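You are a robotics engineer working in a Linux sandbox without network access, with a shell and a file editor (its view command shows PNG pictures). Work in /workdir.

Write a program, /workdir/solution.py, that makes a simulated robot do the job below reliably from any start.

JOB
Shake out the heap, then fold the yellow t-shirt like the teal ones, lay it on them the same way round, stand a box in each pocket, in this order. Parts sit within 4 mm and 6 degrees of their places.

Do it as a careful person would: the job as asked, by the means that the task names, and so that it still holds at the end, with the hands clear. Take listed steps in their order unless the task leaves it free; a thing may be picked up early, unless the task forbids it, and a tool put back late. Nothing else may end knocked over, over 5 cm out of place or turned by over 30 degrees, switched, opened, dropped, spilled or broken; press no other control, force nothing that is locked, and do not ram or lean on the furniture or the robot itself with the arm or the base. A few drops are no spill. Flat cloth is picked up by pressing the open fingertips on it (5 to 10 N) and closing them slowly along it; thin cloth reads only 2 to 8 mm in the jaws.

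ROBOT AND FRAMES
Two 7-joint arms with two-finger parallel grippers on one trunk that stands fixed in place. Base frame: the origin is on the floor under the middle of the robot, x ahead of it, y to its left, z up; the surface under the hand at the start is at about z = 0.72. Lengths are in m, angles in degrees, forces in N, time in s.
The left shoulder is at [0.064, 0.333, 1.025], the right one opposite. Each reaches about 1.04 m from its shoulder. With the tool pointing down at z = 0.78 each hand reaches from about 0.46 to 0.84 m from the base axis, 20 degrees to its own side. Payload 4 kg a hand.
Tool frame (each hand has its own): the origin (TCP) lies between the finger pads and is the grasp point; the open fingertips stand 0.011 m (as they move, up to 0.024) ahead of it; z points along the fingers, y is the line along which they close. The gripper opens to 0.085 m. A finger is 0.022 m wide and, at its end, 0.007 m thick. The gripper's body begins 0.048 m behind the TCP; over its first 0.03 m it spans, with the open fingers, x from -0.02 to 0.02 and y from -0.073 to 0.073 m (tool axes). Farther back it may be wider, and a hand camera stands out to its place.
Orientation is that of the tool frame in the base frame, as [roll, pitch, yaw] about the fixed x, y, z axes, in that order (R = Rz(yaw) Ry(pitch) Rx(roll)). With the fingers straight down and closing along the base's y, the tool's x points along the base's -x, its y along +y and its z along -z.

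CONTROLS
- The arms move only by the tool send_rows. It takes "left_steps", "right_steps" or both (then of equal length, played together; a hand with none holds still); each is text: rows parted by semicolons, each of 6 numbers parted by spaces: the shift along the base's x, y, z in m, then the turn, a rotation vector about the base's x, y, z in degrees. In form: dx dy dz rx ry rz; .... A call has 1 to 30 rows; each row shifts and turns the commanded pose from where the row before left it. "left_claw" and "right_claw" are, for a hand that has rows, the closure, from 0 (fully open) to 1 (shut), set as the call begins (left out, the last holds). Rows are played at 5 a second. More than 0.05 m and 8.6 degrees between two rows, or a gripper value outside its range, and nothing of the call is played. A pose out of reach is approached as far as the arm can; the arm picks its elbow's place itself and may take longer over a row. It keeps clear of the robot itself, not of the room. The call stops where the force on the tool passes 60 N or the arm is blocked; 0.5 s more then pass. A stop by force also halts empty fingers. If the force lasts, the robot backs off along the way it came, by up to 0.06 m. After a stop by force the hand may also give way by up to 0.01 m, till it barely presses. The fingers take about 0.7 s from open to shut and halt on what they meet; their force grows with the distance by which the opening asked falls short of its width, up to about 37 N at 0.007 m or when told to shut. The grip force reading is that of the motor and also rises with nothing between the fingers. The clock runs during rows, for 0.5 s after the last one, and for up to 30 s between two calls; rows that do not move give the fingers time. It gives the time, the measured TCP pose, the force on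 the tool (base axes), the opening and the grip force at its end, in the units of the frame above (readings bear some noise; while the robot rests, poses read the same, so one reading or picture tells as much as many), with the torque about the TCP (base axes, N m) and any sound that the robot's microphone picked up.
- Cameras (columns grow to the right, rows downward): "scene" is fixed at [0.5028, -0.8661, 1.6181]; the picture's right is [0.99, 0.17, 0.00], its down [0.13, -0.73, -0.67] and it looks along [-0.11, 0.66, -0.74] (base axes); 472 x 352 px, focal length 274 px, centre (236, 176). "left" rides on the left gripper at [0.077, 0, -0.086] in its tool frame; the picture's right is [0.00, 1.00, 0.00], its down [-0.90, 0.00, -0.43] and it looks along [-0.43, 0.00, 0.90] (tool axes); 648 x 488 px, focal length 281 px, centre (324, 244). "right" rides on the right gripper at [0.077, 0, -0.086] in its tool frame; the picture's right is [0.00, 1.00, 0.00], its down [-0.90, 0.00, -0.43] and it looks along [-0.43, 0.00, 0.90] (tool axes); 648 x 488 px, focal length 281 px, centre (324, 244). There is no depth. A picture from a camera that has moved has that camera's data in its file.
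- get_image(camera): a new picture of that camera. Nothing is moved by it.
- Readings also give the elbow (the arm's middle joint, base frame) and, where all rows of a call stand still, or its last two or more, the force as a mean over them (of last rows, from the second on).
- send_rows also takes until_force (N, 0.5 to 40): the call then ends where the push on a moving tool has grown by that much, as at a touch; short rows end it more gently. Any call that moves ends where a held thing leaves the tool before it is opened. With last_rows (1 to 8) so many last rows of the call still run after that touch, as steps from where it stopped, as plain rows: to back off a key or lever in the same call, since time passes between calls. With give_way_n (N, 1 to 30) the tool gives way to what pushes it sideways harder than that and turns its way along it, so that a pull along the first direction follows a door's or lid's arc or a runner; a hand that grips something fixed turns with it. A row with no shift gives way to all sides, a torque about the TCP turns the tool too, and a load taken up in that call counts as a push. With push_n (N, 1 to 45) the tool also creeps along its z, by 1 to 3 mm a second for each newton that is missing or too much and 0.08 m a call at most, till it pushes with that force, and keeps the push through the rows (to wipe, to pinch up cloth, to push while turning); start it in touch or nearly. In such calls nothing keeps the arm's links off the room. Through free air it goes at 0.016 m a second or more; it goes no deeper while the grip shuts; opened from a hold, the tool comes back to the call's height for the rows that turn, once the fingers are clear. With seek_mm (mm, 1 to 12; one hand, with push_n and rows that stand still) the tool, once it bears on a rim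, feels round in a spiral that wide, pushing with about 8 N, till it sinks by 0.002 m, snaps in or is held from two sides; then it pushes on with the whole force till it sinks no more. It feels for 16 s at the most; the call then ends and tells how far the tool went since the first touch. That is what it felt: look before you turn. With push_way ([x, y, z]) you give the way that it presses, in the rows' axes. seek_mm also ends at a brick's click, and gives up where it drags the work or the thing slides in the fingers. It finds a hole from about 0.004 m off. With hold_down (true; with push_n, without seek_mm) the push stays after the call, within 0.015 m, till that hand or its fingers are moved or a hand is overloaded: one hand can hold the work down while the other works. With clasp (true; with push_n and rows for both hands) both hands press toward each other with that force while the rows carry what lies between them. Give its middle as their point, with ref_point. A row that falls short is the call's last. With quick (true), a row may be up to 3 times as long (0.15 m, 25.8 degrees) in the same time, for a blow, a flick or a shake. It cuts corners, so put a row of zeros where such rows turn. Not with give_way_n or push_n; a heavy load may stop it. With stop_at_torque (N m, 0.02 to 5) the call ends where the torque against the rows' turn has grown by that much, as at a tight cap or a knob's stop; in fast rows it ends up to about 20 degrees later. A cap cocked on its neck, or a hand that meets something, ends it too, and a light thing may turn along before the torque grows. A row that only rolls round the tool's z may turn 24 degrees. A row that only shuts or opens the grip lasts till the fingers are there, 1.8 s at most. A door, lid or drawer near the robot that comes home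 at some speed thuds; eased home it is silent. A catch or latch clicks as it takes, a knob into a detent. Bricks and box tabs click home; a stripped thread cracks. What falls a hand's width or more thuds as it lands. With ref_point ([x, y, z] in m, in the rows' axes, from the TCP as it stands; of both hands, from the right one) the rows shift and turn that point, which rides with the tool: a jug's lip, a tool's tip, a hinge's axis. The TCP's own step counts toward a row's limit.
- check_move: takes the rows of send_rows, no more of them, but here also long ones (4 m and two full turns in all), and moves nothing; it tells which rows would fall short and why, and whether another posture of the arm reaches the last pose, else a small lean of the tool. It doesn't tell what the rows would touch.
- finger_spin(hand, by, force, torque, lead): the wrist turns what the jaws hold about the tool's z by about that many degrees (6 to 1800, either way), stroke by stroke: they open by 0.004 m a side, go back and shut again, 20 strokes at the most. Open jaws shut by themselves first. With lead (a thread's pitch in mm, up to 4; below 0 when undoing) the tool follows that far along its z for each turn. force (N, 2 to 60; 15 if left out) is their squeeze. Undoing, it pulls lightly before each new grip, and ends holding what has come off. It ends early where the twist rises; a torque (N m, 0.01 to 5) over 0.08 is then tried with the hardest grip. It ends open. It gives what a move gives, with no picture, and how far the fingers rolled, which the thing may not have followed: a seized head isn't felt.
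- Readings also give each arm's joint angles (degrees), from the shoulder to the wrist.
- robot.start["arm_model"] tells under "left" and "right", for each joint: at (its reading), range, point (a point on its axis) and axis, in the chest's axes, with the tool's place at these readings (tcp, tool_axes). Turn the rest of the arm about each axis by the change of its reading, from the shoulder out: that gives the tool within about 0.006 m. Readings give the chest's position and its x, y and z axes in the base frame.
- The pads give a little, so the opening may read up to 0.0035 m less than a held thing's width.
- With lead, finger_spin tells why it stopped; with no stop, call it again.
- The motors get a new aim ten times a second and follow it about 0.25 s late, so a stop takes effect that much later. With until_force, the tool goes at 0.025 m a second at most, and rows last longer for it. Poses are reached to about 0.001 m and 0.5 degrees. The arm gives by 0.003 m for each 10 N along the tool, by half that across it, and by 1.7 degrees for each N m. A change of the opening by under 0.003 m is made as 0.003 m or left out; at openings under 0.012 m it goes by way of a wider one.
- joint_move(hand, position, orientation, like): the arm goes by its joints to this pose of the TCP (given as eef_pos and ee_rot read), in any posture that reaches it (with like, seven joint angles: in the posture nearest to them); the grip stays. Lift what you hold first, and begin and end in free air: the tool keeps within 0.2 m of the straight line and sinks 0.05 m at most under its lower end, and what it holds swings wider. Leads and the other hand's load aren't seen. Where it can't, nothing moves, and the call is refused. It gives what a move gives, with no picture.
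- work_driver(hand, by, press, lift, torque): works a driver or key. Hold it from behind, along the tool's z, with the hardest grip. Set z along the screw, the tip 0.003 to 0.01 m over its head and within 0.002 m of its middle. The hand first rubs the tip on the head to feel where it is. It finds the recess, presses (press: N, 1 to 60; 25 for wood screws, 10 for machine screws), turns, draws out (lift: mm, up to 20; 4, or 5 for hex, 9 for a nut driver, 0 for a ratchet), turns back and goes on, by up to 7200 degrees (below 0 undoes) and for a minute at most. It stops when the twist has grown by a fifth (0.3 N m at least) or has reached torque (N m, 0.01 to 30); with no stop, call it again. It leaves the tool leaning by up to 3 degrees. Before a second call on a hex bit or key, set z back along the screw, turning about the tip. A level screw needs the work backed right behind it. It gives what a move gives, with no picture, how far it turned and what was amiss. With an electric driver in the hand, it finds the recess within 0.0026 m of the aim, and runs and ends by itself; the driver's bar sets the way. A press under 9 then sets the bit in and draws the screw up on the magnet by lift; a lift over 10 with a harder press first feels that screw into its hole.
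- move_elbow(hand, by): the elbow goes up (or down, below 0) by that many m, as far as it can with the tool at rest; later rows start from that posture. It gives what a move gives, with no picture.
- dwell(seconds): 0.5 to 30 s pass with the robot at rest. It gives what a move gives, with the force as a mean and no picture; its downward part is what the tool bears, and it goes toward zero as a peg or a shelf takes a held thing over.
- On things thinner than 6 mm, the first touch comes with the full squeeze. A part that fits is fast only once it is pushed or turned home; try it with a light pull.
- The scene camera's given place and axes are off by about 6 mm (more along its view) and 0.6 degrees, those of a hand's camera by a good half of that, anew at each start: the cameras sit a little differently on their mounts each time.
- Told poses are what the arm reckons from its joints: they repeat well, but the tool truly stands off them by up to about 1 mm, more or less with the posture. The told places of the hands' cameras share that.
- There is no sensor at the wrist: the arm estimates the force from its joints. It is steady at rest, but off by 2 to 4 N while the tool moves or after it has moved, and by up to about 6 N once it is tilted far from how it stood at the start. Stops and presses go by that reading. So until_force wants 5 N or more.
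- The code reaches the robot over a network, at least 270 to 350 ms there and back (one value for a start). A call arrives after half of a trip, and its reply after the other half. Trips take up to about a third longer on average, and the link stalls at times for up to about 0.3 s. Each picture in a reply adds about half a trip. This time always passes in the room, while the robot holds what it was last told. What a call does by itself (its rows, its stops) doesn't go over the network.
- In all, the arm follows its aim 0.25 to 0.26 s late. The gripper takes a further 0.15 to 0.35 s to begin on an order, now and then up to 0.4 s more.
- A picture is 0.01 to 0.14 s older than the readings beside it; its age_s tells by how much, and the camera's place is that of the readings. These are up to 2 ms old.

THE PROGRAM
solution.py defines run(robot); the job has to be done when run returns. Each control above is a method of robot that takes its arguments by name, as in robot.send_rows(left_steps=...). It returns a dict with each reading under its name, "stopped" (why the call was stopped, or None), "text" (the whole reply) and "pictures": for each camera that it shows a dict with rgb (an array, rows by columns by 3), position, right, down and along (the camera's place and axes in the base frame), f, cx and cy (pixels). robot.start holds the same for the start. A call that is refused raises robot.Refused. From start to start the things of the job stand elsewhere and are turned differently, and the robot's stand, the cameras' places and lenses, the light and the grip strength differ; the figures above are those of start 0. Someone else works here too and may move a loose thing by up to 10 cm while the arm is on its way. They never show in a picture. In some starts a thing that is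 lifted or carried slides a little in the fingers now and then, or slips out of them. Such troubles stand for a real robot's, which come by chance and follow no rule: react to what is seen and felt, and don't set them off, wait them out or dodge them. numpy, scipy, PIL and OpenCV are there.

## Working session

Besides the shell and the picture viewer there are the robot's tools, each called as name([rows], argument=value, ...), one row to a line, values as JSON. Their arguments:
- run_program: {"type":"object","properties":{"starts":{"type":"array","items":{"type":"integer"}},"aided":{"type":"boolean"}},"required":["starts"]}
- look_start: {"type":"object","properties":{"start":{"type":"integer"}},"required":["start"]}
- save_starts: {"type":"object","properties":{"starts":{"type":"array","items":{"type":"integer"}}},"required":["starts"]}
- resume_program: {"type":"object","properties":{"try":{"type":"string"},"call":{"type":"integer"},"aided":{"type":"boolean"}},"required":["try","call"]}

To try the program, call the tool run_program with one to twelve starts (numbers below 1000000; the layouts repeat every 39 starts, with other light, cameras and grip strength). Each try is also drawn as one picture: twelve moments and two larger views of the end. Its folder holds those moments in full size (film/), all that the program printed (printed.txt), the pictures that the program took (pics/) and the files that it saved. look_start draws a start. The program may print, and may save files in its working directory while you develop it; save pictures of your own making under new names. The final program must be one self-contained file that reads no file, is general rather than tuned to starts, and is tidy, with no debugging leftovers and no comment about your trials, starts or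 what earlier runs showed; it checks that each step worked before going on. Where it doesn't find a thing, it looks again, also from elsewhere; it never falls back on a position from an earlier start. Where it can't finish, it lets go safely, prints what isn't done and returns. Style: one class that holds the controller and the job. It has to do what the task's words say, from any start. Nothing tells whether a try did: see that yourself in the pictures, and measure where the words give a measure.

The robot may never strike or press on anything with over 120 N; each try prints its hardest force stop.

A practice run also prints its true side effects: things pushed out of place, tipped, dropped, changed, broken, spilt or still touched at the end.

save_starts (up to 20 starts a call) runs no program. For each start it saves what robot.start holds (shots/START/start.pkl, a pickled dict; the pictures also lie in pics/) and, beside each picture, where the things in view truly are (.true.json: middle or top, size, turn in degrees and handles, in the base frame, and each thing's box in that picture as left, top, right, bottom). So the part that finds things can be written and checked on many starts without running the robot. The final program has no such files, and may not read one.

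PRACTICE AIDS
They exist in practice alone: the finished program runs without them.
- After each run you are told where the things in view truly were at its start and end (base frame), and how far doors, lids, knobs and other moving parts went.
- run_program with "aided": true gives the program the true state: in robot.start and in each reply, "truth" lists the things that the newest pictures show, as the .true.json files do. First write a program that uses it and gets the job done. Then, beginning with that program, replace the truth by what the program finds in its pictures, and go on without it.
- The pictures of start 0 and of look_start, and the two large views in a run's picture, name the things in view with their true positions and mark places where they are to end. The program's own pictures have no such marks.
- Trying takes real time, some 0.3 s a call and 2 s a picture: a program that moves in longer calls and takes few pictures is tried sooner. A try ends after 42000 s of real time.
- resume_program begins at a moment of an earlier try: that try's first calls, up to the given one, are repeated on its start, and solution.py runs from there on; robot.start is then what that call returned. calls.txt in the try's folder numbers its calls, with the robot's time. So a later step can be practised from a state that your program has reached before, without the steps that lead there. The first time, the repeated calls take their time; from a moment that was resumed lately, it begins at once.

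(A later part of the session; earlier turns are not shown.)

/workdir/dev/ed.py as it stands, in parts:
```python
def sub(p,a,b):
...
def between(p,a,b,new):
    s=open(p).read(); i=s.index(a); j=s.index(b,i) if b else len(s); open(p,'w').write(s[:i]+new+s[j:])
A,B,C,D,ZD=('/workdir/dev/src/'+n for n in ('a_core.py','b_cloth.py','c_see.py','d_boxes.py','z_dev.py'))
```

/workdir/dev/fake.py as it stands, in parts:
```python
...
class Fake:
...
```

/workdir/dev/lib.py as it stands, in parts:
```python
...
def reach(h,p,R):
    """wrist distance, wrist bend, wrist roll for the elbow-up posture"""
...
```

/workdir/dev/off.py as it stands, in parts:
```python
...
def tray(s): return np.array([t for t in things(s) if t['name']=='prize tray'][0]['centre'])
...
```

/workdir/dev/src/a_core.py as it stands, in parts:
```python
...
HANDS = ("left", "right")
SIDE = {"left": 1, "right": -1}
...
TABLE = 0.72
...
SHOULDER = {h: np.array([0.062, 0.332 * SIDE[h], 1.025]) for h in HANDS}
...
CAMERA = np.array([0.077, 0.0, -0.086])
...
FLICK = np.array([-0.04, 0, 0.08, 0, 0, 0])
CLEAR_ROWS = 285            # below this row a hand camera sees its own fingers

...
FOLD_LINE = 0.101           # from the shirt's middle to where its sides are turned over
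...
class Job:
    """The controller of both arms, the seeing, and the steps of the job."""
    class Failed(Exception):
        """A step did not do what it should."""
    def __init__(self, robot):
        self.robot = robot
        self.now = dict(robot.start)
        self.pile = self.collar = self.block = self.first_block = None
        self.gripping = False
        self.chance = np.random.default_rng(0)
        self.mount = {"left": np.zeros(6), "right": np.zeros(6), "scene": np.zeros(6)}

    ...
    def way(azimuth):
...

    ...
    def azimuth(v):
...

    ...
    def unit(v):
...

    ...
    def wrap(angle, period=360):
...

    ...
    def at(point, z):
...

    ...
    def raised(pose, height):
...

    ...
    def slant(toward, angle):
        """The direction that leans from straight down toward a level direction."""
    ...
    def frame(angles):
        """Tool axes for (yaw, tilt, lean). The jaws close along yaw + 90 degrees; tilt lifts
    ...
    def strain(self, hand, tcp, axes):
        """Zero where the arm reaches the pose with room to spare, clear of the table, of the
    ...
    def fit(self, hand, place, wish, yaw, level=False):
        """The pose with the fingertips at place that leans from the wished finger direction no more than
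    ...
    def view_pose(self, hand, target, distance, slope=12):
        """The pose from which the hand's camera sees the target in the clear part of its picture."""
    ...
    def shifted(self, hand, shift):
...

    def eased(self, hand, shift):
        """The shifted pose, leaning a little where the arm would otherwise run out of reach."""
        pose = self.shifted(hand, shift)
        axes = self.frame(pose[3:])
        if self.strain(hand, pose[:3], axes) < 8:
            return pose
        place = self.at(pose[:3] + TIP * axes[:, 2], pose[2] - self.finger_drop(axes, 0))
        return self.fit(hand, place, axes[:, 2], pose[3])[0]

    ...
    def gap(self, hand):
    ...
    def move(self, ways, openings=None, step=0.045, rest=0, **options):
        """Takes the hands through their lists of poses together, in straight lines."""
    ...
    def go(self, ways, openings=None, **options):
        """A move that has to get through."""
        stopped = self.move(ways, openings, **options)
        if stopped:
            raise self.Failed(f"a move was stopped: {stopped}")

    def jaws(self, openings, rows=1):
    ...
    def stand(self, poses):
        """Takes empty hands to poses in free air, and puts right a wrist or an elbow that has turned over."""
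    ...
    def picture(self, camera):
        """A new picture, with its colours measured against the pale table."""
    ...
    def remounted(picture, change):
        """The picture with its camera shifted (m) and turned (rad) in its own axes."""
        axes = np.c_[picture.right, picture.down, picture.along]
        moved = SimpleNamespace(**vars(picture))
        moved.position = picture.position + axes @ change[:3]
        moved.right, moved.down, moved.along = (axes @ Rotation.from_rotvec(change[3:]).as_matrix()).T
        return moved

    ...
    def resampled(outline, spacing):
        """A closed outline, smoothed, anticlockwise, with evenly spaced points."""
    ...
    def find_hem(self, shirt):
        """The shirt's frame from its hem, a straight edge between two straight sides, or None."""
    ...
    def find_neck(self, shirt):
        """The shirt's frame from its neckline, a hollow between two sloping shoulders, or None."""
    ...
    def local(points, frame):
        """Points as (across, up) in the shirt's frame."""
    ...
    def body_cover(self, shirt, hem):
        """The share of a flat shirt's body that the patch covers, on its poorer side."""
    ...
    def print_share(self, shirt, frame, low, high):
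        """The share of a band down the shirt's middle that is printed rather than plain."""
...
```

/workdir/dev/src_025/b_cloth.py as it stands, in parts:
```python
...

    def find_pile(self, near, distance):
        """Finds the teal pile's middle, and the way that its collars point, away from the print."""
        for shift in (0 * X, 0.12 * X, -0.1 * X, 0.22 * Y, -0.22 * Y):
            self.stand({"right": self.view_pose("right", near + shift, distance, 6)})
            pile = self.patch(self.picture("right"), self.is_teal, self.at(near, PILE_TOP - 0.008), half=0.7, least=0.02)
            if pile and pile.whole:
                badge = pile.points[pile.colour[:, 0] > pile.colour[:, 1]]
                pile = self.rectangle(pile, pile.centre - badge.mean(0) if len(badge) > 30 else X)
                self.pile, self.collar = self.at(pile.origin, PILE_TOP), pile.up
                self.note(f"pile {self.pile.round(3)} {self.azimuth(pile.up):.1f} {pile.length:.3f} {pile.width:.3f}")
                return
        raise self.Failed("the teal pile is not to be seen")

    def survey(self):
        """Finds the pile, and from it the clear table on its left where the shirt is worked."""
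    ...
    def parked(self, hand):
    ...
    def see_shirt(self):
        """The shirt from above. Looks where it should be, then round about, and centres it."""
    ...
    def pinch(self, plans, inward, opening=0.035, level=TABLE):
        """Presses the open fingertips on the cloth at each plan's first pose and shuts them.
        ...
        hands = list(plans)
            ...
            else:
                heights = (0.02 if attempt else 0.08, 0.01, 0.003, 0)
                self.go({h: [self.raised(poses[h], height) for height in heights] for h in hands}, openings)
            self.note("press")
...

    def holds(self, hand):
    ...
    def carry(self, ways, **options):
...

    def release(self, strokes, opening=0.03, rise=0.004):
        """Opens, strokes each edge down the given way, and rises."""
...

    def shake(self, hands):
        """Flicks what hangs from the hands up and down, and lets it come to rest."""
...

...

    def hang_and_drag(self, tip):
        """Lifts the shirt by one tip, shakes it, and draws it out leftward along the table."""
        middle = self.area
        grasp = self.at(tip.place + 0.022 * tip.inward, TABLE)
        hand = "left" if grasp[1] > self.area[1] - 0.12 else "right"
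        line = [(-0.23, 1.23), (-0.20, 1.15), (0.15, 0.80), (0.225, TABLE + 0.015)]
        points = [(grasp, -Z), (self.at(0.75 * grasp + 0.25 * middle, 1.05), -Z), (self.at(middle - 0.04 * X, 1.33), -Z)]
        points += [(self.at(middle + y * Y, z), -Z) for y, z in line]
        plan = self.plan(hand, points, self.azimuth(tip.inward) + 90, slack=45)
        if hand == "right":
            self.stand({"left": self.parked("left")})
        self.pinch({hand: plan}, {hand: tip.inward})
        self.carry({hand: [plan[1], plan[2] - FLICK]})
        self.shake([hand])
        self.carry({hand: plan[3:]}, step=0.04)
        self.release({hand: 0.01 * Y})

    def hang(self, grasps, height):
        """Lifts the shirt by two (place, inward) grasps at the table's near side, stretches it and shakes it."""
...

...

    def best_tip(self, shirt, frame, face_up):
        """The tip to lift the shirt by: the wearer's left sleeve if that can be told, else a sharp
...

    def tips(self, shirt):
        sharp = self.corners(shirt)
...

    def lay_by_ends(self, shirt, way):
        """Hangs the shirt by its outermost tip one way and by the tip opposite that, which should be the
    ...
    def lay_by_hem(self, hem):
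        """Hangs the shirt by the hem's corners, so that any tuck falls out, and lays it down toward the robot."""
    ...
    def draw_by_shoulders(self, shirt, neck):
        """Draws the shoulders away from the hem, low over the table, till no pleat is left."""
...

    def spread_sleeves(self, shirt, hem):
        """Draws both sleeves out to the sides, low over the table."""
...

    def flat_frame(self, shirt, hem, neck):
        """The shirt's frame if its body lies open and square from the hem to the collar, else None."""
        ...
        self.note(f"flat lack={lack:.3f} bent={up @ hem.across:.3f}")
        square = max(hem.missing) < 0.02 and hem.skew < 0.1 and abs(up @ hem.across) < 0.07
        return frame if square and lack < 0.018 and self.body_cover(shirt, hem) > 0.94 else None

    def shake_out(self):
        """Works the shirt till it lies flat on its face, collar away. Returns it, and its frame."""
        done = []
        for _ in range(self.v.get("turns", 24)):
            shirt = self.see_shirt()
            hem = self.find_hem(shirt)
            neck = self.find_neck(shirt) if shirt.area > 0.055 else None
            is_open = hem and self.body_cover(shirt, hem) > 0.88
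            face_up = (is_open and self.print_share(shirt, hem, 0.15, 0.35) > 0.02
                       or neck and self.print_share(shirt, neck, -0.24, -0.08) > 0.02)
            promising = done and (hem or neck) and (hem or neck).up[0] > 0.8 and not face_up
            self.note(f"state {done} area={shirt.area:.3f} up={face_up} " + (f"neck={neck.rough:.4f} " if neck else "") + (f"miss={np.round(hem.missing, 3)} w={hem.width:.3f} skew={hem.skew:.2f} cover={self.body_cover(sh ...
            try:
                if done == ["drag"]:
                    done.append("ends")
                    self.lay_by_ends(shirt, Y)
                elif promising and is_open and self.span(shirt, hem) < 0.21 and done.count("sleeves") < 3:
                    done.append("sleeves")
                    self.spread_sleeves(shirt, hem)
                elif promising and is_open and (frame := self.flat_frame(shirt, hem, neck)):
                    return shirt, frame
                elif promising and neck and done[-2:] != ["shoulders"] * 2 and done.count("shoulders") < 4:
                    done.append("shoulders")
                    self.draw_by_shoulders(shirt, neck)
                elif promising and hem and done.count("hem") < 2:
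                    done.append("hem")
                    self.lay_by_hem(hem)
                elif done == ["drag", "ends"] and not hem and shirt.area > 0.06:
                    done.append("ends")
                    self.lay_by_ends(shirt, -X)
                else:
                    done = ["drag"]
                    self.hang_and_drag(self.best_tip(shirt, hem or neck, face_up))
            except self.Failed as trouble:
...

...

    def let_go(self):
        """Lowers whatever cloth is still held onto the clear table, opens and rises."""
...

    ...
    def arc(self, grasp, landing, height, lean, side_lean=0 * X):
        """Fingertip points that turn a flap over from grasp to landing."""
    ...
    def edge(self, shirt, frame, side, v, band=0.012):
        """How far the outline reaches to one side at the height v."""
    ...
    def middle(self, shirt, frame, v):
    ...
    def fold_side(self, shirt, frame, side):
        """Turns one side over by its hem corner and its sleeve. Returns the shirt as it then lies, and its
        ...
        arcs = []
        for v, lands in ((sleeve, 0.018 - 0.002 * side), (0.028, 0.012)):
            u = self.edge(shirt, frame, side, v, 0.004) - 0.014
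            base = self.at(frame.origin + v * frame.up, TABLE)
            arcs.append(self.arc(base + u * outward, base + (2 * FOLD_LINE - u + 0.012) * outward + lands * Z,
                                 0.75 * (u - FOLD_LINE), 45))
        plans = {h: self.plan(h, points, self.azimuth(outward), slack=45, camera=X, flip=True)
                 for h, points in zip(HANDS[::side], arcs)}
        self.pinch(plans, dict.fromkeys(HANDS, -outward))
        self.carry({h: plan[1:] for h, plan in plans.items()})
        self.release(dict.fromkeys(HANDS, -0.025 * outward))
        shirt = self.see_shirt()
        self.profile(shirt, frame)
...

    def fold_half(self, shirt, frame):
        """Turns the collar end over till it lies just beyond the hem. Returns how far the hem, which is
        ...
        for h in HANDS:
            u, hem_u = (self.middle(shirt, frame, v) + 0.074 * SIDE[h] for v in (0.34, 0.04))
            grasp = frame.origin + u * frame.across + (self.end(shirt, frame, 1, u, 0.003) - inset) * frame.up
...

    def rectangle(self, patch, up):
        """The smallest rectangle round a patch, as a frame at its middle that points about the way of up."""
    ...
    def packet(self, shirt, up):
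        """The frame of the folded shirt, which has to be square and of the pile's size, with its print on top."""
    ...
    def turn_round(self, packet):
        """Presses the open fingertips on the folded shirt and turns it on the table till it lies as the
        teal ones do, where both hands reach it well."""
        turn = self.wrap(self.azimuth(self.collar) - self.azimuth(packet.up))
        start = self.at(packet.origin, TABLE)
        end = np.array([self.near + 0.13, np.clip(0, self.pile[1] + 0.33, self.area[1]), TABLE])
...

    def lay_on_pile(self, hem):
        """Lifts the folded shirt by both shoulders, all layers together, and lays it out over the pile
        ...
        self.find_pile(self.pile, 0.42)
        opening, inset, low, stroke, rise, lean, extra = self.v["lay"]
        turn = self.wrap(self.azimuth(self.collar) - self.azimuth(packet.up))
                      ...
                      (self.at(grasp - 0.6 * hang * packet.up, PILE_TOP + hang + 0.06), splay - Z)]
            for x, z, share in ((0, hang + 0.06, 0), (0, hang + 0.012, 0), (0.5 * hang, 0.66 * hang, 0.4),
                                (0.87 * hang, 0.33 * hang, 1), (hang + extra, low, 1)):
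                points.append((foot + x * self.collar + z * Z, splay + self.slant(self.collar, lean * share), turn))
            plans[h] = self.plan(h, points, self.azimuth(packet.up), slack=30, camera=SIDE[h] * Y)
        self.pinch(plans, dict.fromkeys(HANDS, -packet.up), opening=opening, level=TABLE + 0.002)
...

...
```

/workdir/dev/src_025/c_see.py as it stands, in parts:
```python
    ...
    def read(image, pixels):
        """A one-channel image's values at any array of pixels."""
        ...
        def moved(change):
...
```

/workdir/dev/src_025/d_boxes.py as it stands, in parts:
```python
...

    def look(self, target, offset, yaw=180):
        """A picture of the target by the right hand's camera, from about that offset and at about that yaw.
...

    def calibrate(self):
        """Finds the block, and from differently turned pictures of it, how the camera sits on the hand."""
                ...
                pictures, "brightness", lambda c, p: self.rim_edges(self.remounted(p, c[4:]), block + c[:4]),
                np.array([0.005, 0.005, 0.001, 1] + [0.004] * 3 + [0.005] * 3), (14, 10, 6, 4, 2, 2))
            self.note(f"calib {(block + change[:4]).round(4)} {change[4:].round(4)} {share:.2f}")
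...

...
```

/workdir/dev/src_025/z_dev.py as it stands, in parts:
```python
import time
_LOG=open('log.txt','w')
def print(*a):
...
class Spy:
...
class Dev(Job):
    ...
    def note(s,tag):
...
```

View /workdir/dev/a.png

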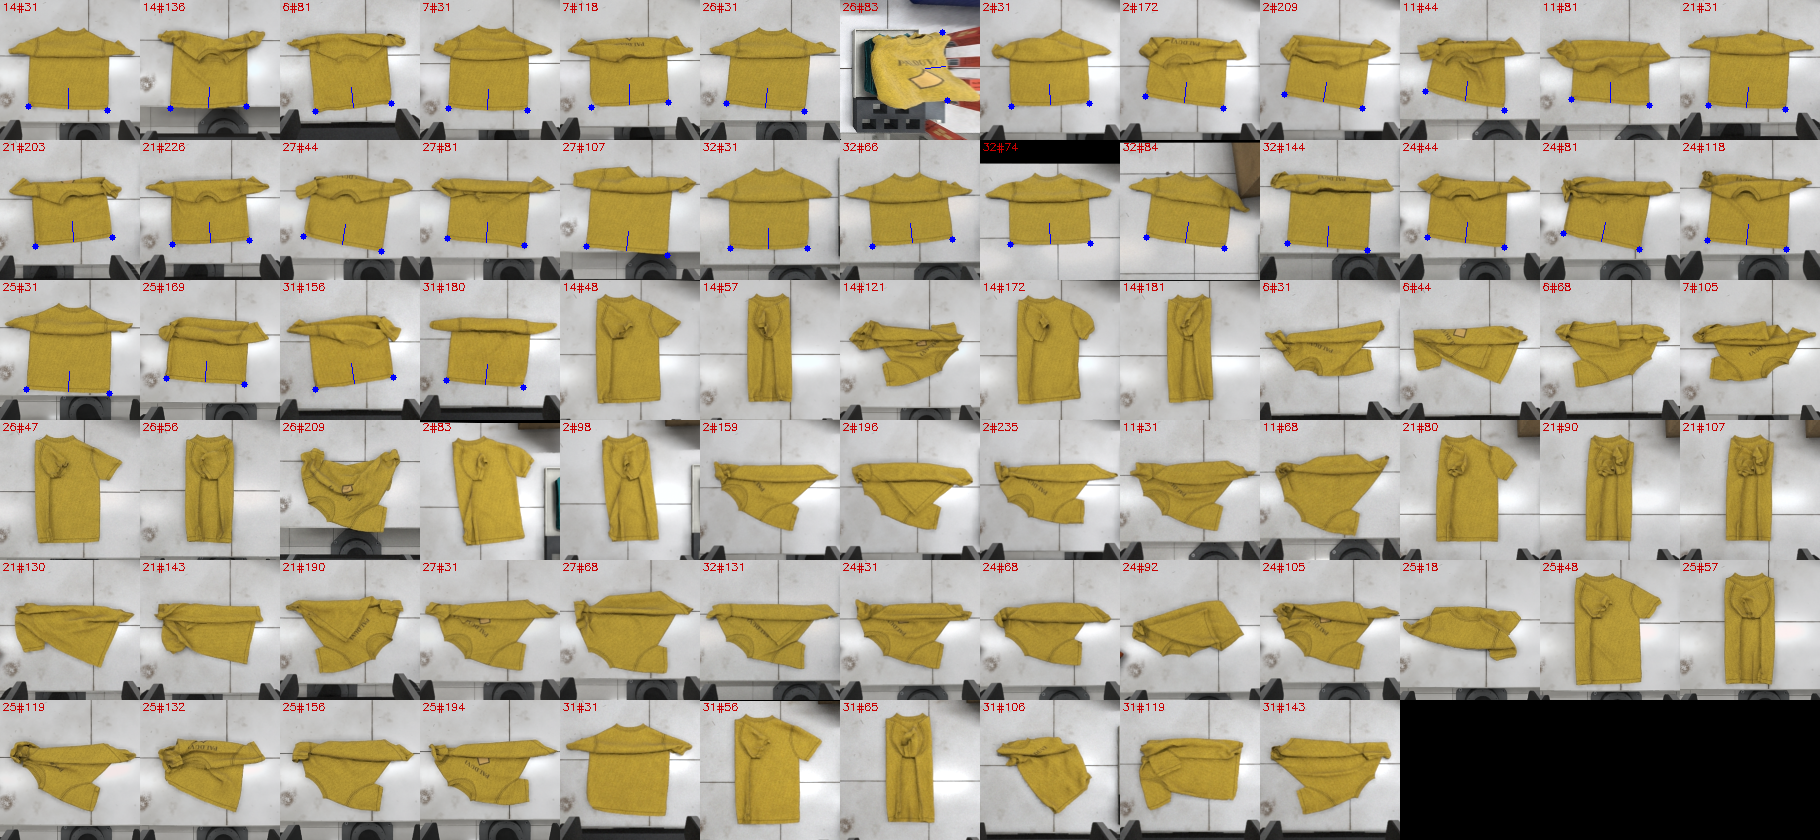

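```bash
cd /workdir/dev; python3 - <<'E'
from ed import *
# ---- core
sub(A,'''self.mount = {"left": np.zeros(6), "right": np.zeros(6), "scene": np.zeros(6)}''','''self.mount = {"left": np.zeros(7), "right": np.zeros(7), "scene": np.zeros(7)}''')
sub(A,'        self.gripping = False\n','        self.gripping = self.shaken = False\n')
sub(A,'''"""The picture with its camera shifted (m) and turned (rad) in its own axes."""''','''"""The picture with its camera shifted (m) and turned (rad) in its own axes, and its lens rescaled."""''')
sub(A,'''Rotation.from_rotvec(change[3:]).as_matrix()).T
        return moved''','''Rotation.from_rotvec(change[3:6]).as_matrix()).T
        moved.f = picture.f * (1 + change[6])
        return moved''')
sub(A,'CLEAR_ROWS = 285 ','MOUNT_SPREAD = np.array([0.004] * 3 + [0.005] * 3 + [0.015])\nCLEAR_ROWS = 285 ')
sub(A,'''    def eased(self, hand, shift):
        """The shifted pose, leaning a little where the arm would otherwise run out of reach."""
        pose = self.shifted(hand, shift)
''','''    def eased(self, hand, shift, pose=None):
        """A pose, or the hand's own, shifted and leaning a little where the arm would otherwise run out of reach."""
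        pose = (self.pose(hand) if pose is None else pose) + np.r_[shift, 0, 0, 0]
''')
sub(A,'''        """A move that has to get through."""
        stopped = self.move(ways, openings, **options)
''','''        """A move that has to get through. Cloth that comes away from open fingers does not end it."""
        stopped = self.move(ways, openings, **options)
        if stopped and "left the tool" in stopped and not (self.gripping or any(self.holds(h) for h in ways)):
            stopped = self.move({h: way[-1:] for h, way in ways.items()}, openings, **options)
''')
# ---- boxes
sub(D,'np.array([0.005, 0.005, 0.001, 1] + [0.004] * 3 + [0.005] * 3)','np.r_[0.005, 0.005, 0.001, 1, MOUNT_SPREAD]')
between(D,'    def look(self, target','    def calibrate','')
sub(B,'    def find_pile(self','''    def look(self, target, offset, yaw=180, hand="right"):
        """A picture of the target by a hand's camera, from about that offset and at about that yaw.
        No two looks are from quite the same place, so that glare never hides a thing for long."""
        offset = offset + np.r_[self.chance.uniform(-0.02, 0.02, 2), 0]
        grids = np.meshgrid(np.arange(30, 331, 15.0), np.arange(-45, 46, 5.0), np.arange(-60, 46, 5.0), [0, 0.04, 0.08, 0.14])
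        *angles, drawn = (g.ravel() for g in grids)
        angles = np.transpose(angles)
        axes = self.frame(angles)
        camera = target + offset + drawn[:, None] * self.unit(self.at(SHOULDER[hand] + 0.45 * X - target, 0) + 1e-6)
        ray = ((target - camera)[:, None] @ axes)[:, 0]
        down, across = np.degrees(np.arctan2(ray[:, :2], ray[:, 2:])).T
        tcp = camera - axes @ CAMERA
        cost = (10 * self.strain(hand, tcp, axes) + abs(down + 8) + 0.4 * abs(across) + 300 * drawn
                + 0.15 * abs(angles[:, 0] - yaw) + 0.2 * np.hypot(angles[:, 1], angles[:, 2]))
        self.stand({hand: np.c_[tcp, angles][np.argmin(cost)]})
        return self.picture(hand)

    def table_views(self):
        return [self.look(self.area + [0.03, y, 0], np.array([x, side, height]), yaw, "left")
                for y, x, side, height, yaw in ((0.2, -0.14, 0, 0.52, 180), (0.03, -0.06, 0.1, 0.42, 270),
                                                (-0.05, -0.06, 0.05, 0.42, 90), (-0.15, -0.14, 0.08, 0.52, 180))]

    def find_pile(self''')
# ---- cloth
sub(B,'''                heights = (0.02 if attempt else 0.08, 0.01, 0.003, 0)
                self.go({h: [self.raised(poses[h], height) for height in heights] for h in hands}, openings)''',
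'''                above = {h: np.clip((self.pose(h) - poses[h])[2], 0.02, 0.08) for h in hands}
                self.go({h: [self.raised(poses[h], z) for z in (above[h], 0.01, 0.003, 0)] for h in hands}, openings)''')
between(B,'    def release(self','    def shake(self','''    def release(self, strokes, rise=0.004, clear=0.12):
        """Opens, strokes each edge down the given way, and rises."""
        self.jaws(dict.fromkeys(strokes, 0.03))
        self.go({h: [self.eased(h, stroke + z * Z) for z in (rise, clear / 2, clear)] for h, stroke in strokes.items()},
                step=0.03)

''')
between(B,'    def hang_and_drag','    def hang(self','''    def hang_and_drag(self, tip):
        """Lifts the shirt by one tip with the left hand, shakes it, and draws it out leftward along the table."""
        grasp = self.at(tip.place + 0.022 * tip.inward, TABLE)
        line = [(-0.23, 1.23), (-0.20, 1.15), (0.15, 0.80), (0.225, TABLE + 0.015)]
        points = [(grasp, -Z), (self.at(0.75 * grasp + 0.25 * self.area, 1.05), -Z), (self.at(self.area - 0.04 * X, 1.33), -Z)]
        points += [(self.at(self.area + y * Y, z), -Z) for y, z in line]
        plan = self.plan("left", points, self.azimuth(tip.inward) + 90, slack=45)
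        if grasp[1] < self.pile[1] + 0.2:
            self.stand({"right": self.view_pose("right", self.pile - [0.06, 0.32, 0], 0.42, 6)})
        self.pinch({"left": plan}, {"left": tip.inward})
        self.carry({"left": [plan[1], plan[2] - FLICK]})
        self.shake(["left"])
        self.shaken = True
        self.carry({"left": plan[3:]}, step=0.04)
        self.release({"left": 0.01 * Y})

''')
between(B,'    def best_tip','    def tips(self','''    def best_tip(self, shirt, hem, face_up):
        """The tip to lift the shirt by: the wearer's left sleeve if that can be told. Else, of the first heap,
        a far corner that sticks out, and later a near one, which has hung lowest and so is a single layer."""
        def merit(tip):
            beyond_reach = 0.01 * max(self.fit("left", self.at(tip.place, TABLE), -Z, 180)[1] - 45, 0)
            if hem:
                return tip.place @ (0.4 * hem.up + (-hem.across if face_up else hem.across)) - beyond_reach
            sharp = 0.0004 * (80 - max(tip.angle, 80))
            if self.shaken:
                return sharp - tip.place[0] + self.chance.uniform(0, 0.05) - beyond_reach
            return sharp + np.linalg.norm(tip.place - shirt.centre) + 0.12 * tip.place[0]

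        return max(self.tips(shirt), key=merit)

''')
between(B,'    def spread_sleeves','    def flat_frame','')
sub(B,'square = max(hem.missing) < 0.02','square = hem.missing < 0.02')
between(B,'    def shake_out','    def let_go','''    def shake_out(self):
        """Works the shirt till it lies flat on its face, collar away. Returns it, and its frame."""
        done = ["", ""]
        for _ in range(self.v.get("turns", 24)):
            shirt = self.see_shirt()
            hem = self.find_hem(shirt)
            neck = self.find_neck(shirt) if hem else None
            is_open = hem and self.body_cover(shirt, hem) > 0.88
            face_up = is_open and self.print_share(shirt, hem, 0.15, 0.35) > 0.02
            promising = self.shaken and hem and hem.up[0] > 0.8 and not face_up
            self.note(f"state {done[2:]} area={shirt.area:.3f} up={face_up} " + (f"neck={neck.rough:.4f} " if neck else "") + (f"miss={hem.missing:.3f} skew={hem.skew:.2f} cover={self.body_cover(shirt, hem):.3f} reach={self.local(shirt.outline, hem)[0].min():.3f} {self.local(shirt.outline, hem)[0].max():.3f}" if hem else ""))
            try:
                if promising and is_open and (frame := self.flat_frame(shirt, hem, neck)):
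                    return shirt, frame
                if promising and neck and done[-1] == "ends" and self.v["shoulders"]:
                    done.append("shoulders")
                    self.draw_by_shoulders(shirt, neck)
                elif promising and done[-2:] != ["hem", "hem"]:
                    done.append("hem")
                    self.lay_by_hem(hem)
                elif done[-1] == "drag" or done[-2:] == ["drag", "ends"] and not hem and shirt.area > 0.06:
                    done.append("ends")
                    self.lay_by_ends(shirt, Y if done[-2] == "drag" else -X)
                else:
                    done.append("drag")
                    self.hang_and_drag(self.best_tip(shirt, hem, face_up))
            except self.Failed as trouble:
                print(trouble)
                self.let_go()
                done.append("failed")
        raise self.Failed("the shirt would not lie flat")

''')
sub(B,'''        for v, lands in ((sleeve, 0.018 - 0.002 * side), (0.028, 0.012)):
            u = self.edge(shirt, frame, side, v, 0.004) - 0.014
            base = self.at(frame.origin + v * frame.up, TABLE)
            arcs.append(self.arc(base + u * outward, base + (2 * FOLD_LINE - u + 0.012) * outward + lands * Z,
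                                 0.75 * (u - FOLD_LINE), 45))
        plans = {h: self.plan(h, points, self.azimuth(outward), slack=45, camera=X, flip=True)
                 for h, points in zip(HANDS[::side], arcs)}
        self.pinch(plans, dict.fromkeys(HANDS, -outward))
        self.carry({h: plan[1:] for h, plan in plans.items()})
        self.release(dict.fromkeys(HANDS, -0.025 * outward))
''','''        for v, line, lands in ((sleeve, FOLD_LINE + 0.002, 0.018 - 0.002 * side), (0.028, FOLD_LINE - 0.004, 0.012)):
            u = self.edge(shirt, frame, side, v, 0.004) - 0.014
            base = self.at(frame.origin + v * frame.up, TABLE)
            arcs.append(self.arc(base + u * outward, base + (2 * line - u + 0.012) * outward + lands * Z,
                                 0.75 * (u - line), 45))
        far, near = HANDS[::side]
        plans = {h: self.plan(h, points, self.azimuth(outward), slack=45, camera=X, flip=True)
                 for h, points in zip((far, near), arcs)}
        self.go({far: [self.eased(far, 0.2 * Z, plans[far][0])] * 2,
                 near: [self.eased(near, shift, plans[near][0]) for shift in (0.07 * Z - 0.16 * outward, 0.02 * Z)]})
        self.pinch(plans, dict.fromkeys(HANDS, -outward))
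        self.carry({h: plan[1:] for h, plan in plans.items()})
        self.release(dict.fromkeys(HANDS, -0.025 * outward), clear=0.05)
        self.stand({"right": self.parked("right")})
''')
sub(B,'''            u, hem_u = (self.middle(shirt, frame, v) + 0.074 * SIDE[h] for v in (0.34, 0.04))''','''            u, hem_u = (self.middle(shirt, frame, v) + out * SIDE[h] for v, out in ((0.34, 0.072), (0.04, 0.075)))''')
between(B,'        opening, inset, low, stroke, rise, lean, extra','        turn = self.wrap(self.azimuth(self.collar) - self.azimuth(packet.up))\n        if','''        opening, inset, low, stroke, rise, lean, extra, back = self.v["lay"]
''')
between(B,'            for x, z, share in ((0, hang + 0.06','            plans[h] = self.plan(h, points, self.azimuth(packet.up)','''            for x, z, share in ((back, hang + 0.06, 0), (back, hang + 0.012, 0), (back + 0.5 * hang, 0.7 * hang, 0.4),
                                (back + 0.87 * hang, 0.42 * hang, 1), (back + hang + extra, low + back, 1), (hang + extra, low, 1)):
                points.append((foot + x * self.collar + z * Z, splay + self.slant(self.collar, lean * share), turn))
''')
E
cat > src/x6.py <<'E'
def shape(J,poly,o,up):
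    ac=np.cross(Z,up); P=np.array([o+u*ac+v*up for u,v in poly]); out=J.resampled(np.vstack([np.linspace(a,b,60) for a,b in zip(P,np.roll(P,-1,0))]),0.002)
    return SimpleNamespace(outline=out,points=out,centre=out.mean(0),area=abs(cv2.contourArea(np.float32(poly)))),SimpleNamespace(origin=o,up=up,across=ac,ends=[o+0.16*ac,o-0.16*ac])
def run(robot):
    J=Dev(Spy(robot)); J.robot.cloth=False; print('real',time.time())
    J.v=dict(half=(.035,.014,.002,.022,.03,.008,.125),lay=(.04,.012,.018,.02,.008,20,.006,.025))
    J.survey(); J.calibrate(); J.stand({'right':J.parked('right')}); J.table_views(); J.see_shirt(); J.note('views')
    J.holds=lambda h:J.gap(h)<.02; J.print_share=lambda *a:1; J.profile=lambda *a:0; J.stretch=lambda:0; J.find_pile=lambda *a:0
    T=[(-.158,0),(.158,0),(.158,.26),(.18,.26),(.2,.33),(.131,.386),(.051,.426),(0,.415),(-.051,.426),(-.131,.386),(-.2,.33),(-.18,.26),(-.158,.26)]
    o=np.array([J.near+.02,J.area[1],.72]); S=lambda poly,o=o:shape(J,poly,o,X)
    flat,f=S(T); one,_=S([(min(u,.101),v) for u,v in T]); two,_=S([(np.clip(u,-.09,.101),v) for u,v in T])
    box=[(-.095,0),(.095,0),(.095,.222),(-.095,.222)]
    look=lambda:J.stand({'left':J.view_pose('left',J.area,.58),'right':J.parked('right')})
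    Q=[]; J.see_shirt=lambda:(look(),Q.pop(0))[1]
    tip=lambda p,a:SimpleNamespace(place=np.array(p),inward=J.way(a))
    def step(tag,fn,*q):
        Q[:]=q; print('--',tag)
        try: fn()
        except J.Failed as e: print('FAILED',tag,e); J.let_go()
        look()
    look()
    step('hem',lambda:J.lay_by_hem(f))
    step('side1',lambda:J.fold_side(flat,f,1),one); step('side-1',lambda:J.fold_side(one,f,-1),two)
    step('half',lambda:J.fold_half(two,f),S(box)[0])
    step('spin',lambda:J.turn_round(J.rectangle(S(box)[0],-X)))
    step('lay',lambda:J.lay_on_pile(.2),S(box,np.array([J.near+.02,np.clip(0,J.pile[1]+.33,J.area[1]),.72]))[0])
    J.stand({'left':J.parked('left')})
    step('drag pile',lambda:J.hang_and_drag(tip(J.pile+[-.11,.09,0],-45)))
    step('drag sleeve',lambda:J.hang_and_drag(tip(o+[.33,-.2,0],100)))
    step('drag near',lambda:J.hang_and_drag(tip(o+[0,-.1,0],20)))
    step('diag',lambda:J.lay_by_ends(S([(-.12,-.0),(.25,.2),(-.25,.25)])[0],-X))
    o2=o+.035*X; T[4]=(.24,.32); T[-3]=(-.24,.32); flat,f=S(T,o2); one=S([(min(u,.101),v) for u,v in T],o2)[0]; two=S([(np.clip(u,-.09,.101),v) for u,v in T],o2)[0]
    step('far side1',lambda:J.fold_side(flat,f,1),one); step('far side-1',lambda:J.fold_side(one,f,-1),two)
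    step('far half',lambda:J.fold_half(two,f),S(box,o2)[0])
    J.note('end'); print('real',time.time())
E
./mk.sh a_core.py b_cloth.py c_see.py d_boxes.py z_dev.py x6.py
cat > t9.py <<'E'
from fake import *
import builtins
src=''.join(open('/workdir/dev/src/'+p).read() for p in ('a_core.py','b_cloth.py','c_see.py','d_boxes.py','z_dev.py',sys.argv[2] if len(sys.argv)>2 else 'x6.py')).replace("_LOG=open('log.txt','w')","_LOG=open('/tmp/log.txt','w')")
for s in map(int,sys.argv[1].split(',')):
    m=types.ModuleType('m'); exec(compile(src,'src','exec'),m.__dict__); r=Fake(s); r.J=m.Job(r); t=tray(s)
    def fp(J,*a): J.collar=m.X; J.pile=np.array([t[0]+.057,t[1],m.PILE_TOP])
    m.Job.find_pile=fp; m.Job.calibrate=lambda J:0; m.Job.picture=lambda J,c:0; m.Job.see_shirt=lambda J:0; m.Dev.note=lambda *a:0; m.Job.stand=lambda J,ps:J.move({h:[p] for h,p in ps.items()},dict.fromkeys(ps,.085))
    def pr(*a):
        if a[0]=='--': r.tag=a[1]
        elif a[0]!='real': print(*a)
    m.print=pr; m.run(r); d={}
    for b in r.bad: d.setdefault(b[:2],[]).append(b[2:])
    print(s,t[:2],*[(k,len(v),v[len(v)//2]) for k,v in d.items()],sep='\n   ')
E
python3 t9.py 2,21,11,6,32
```

```text
2
   [ 0.46 -0.08]
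21
   [ 0.46 -0.58]
11
   [ 0.61 -0.23]
6
   [ 0.41 -0.38]
32
   [ 0.56 -0.18]
```

```bash
cd /workdir; ls; ls dev dev/src; wc -l dev/src/*.py solution.py
```

```text
__pycache__
dev
pics
runs
shots
solution.py
start0
dev:
a.png
b.png
b_cloth_020.py
b_cloth_022.py
b_cloth_024.py
cl.py
e1.py
e10.py
e2.py
e3.py
e4.py
e5.py
e6.py
e7.py
e8.py
e9.py
ed.py
fake.py
fv.py
h1.py
h2.py
h3.py
hv.py
lib.py
m_left_0.png
m_left_12.png
m_left_24.png
m_left_36.png
m_right_0.png
m_right_12.png
m_right_24.png
m_right_36.png
m_scene_0.png
m_scene_12.png
m_scene_24.png
m_scene_36.png
mk.sh
mont.py
n1.py
n2.py
n3.py
n4.py
off.py
ortho.py
p1.py
p10.py
p11.py
p12.py
p1b.py
p2.py
p3.py
p4.py
p5.py
p6.py
p7.py
p8.py
p9.py
q1.py
q2.py
r1.py
rel.py
seq.py
sh025.pkl
sheet.py
shirts.pkl
src
src_010
src_015
src_018
src_019
src_025
t1.py
t2.py
t5.py
t6.py
t7.py
t8.py
t9.py
tops.py
u.py
v.py
w.py

dev/src:
a_core.py
b_cloth.py
c_see.py
d_boxes.py
x1.py
x2.py
x3.py
x4.py
x5.py
x6.py
z_dev.py
   456 dev/src/a_core.py
   466 dev/src/b_cloth.py
   163 dev/src/c_see.py
   358 dev/src/d_boxes.py
    12 dev/src/x1.py
     5 dev/src/x2.py
     5 dev/src/x3.py
     4 dev/src/x4.py
     7 dev/src/x5.py
    35 dev/src/x6.py
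    37 dev/src/z_dev.py
  1515 solution.py
  3063 total
```

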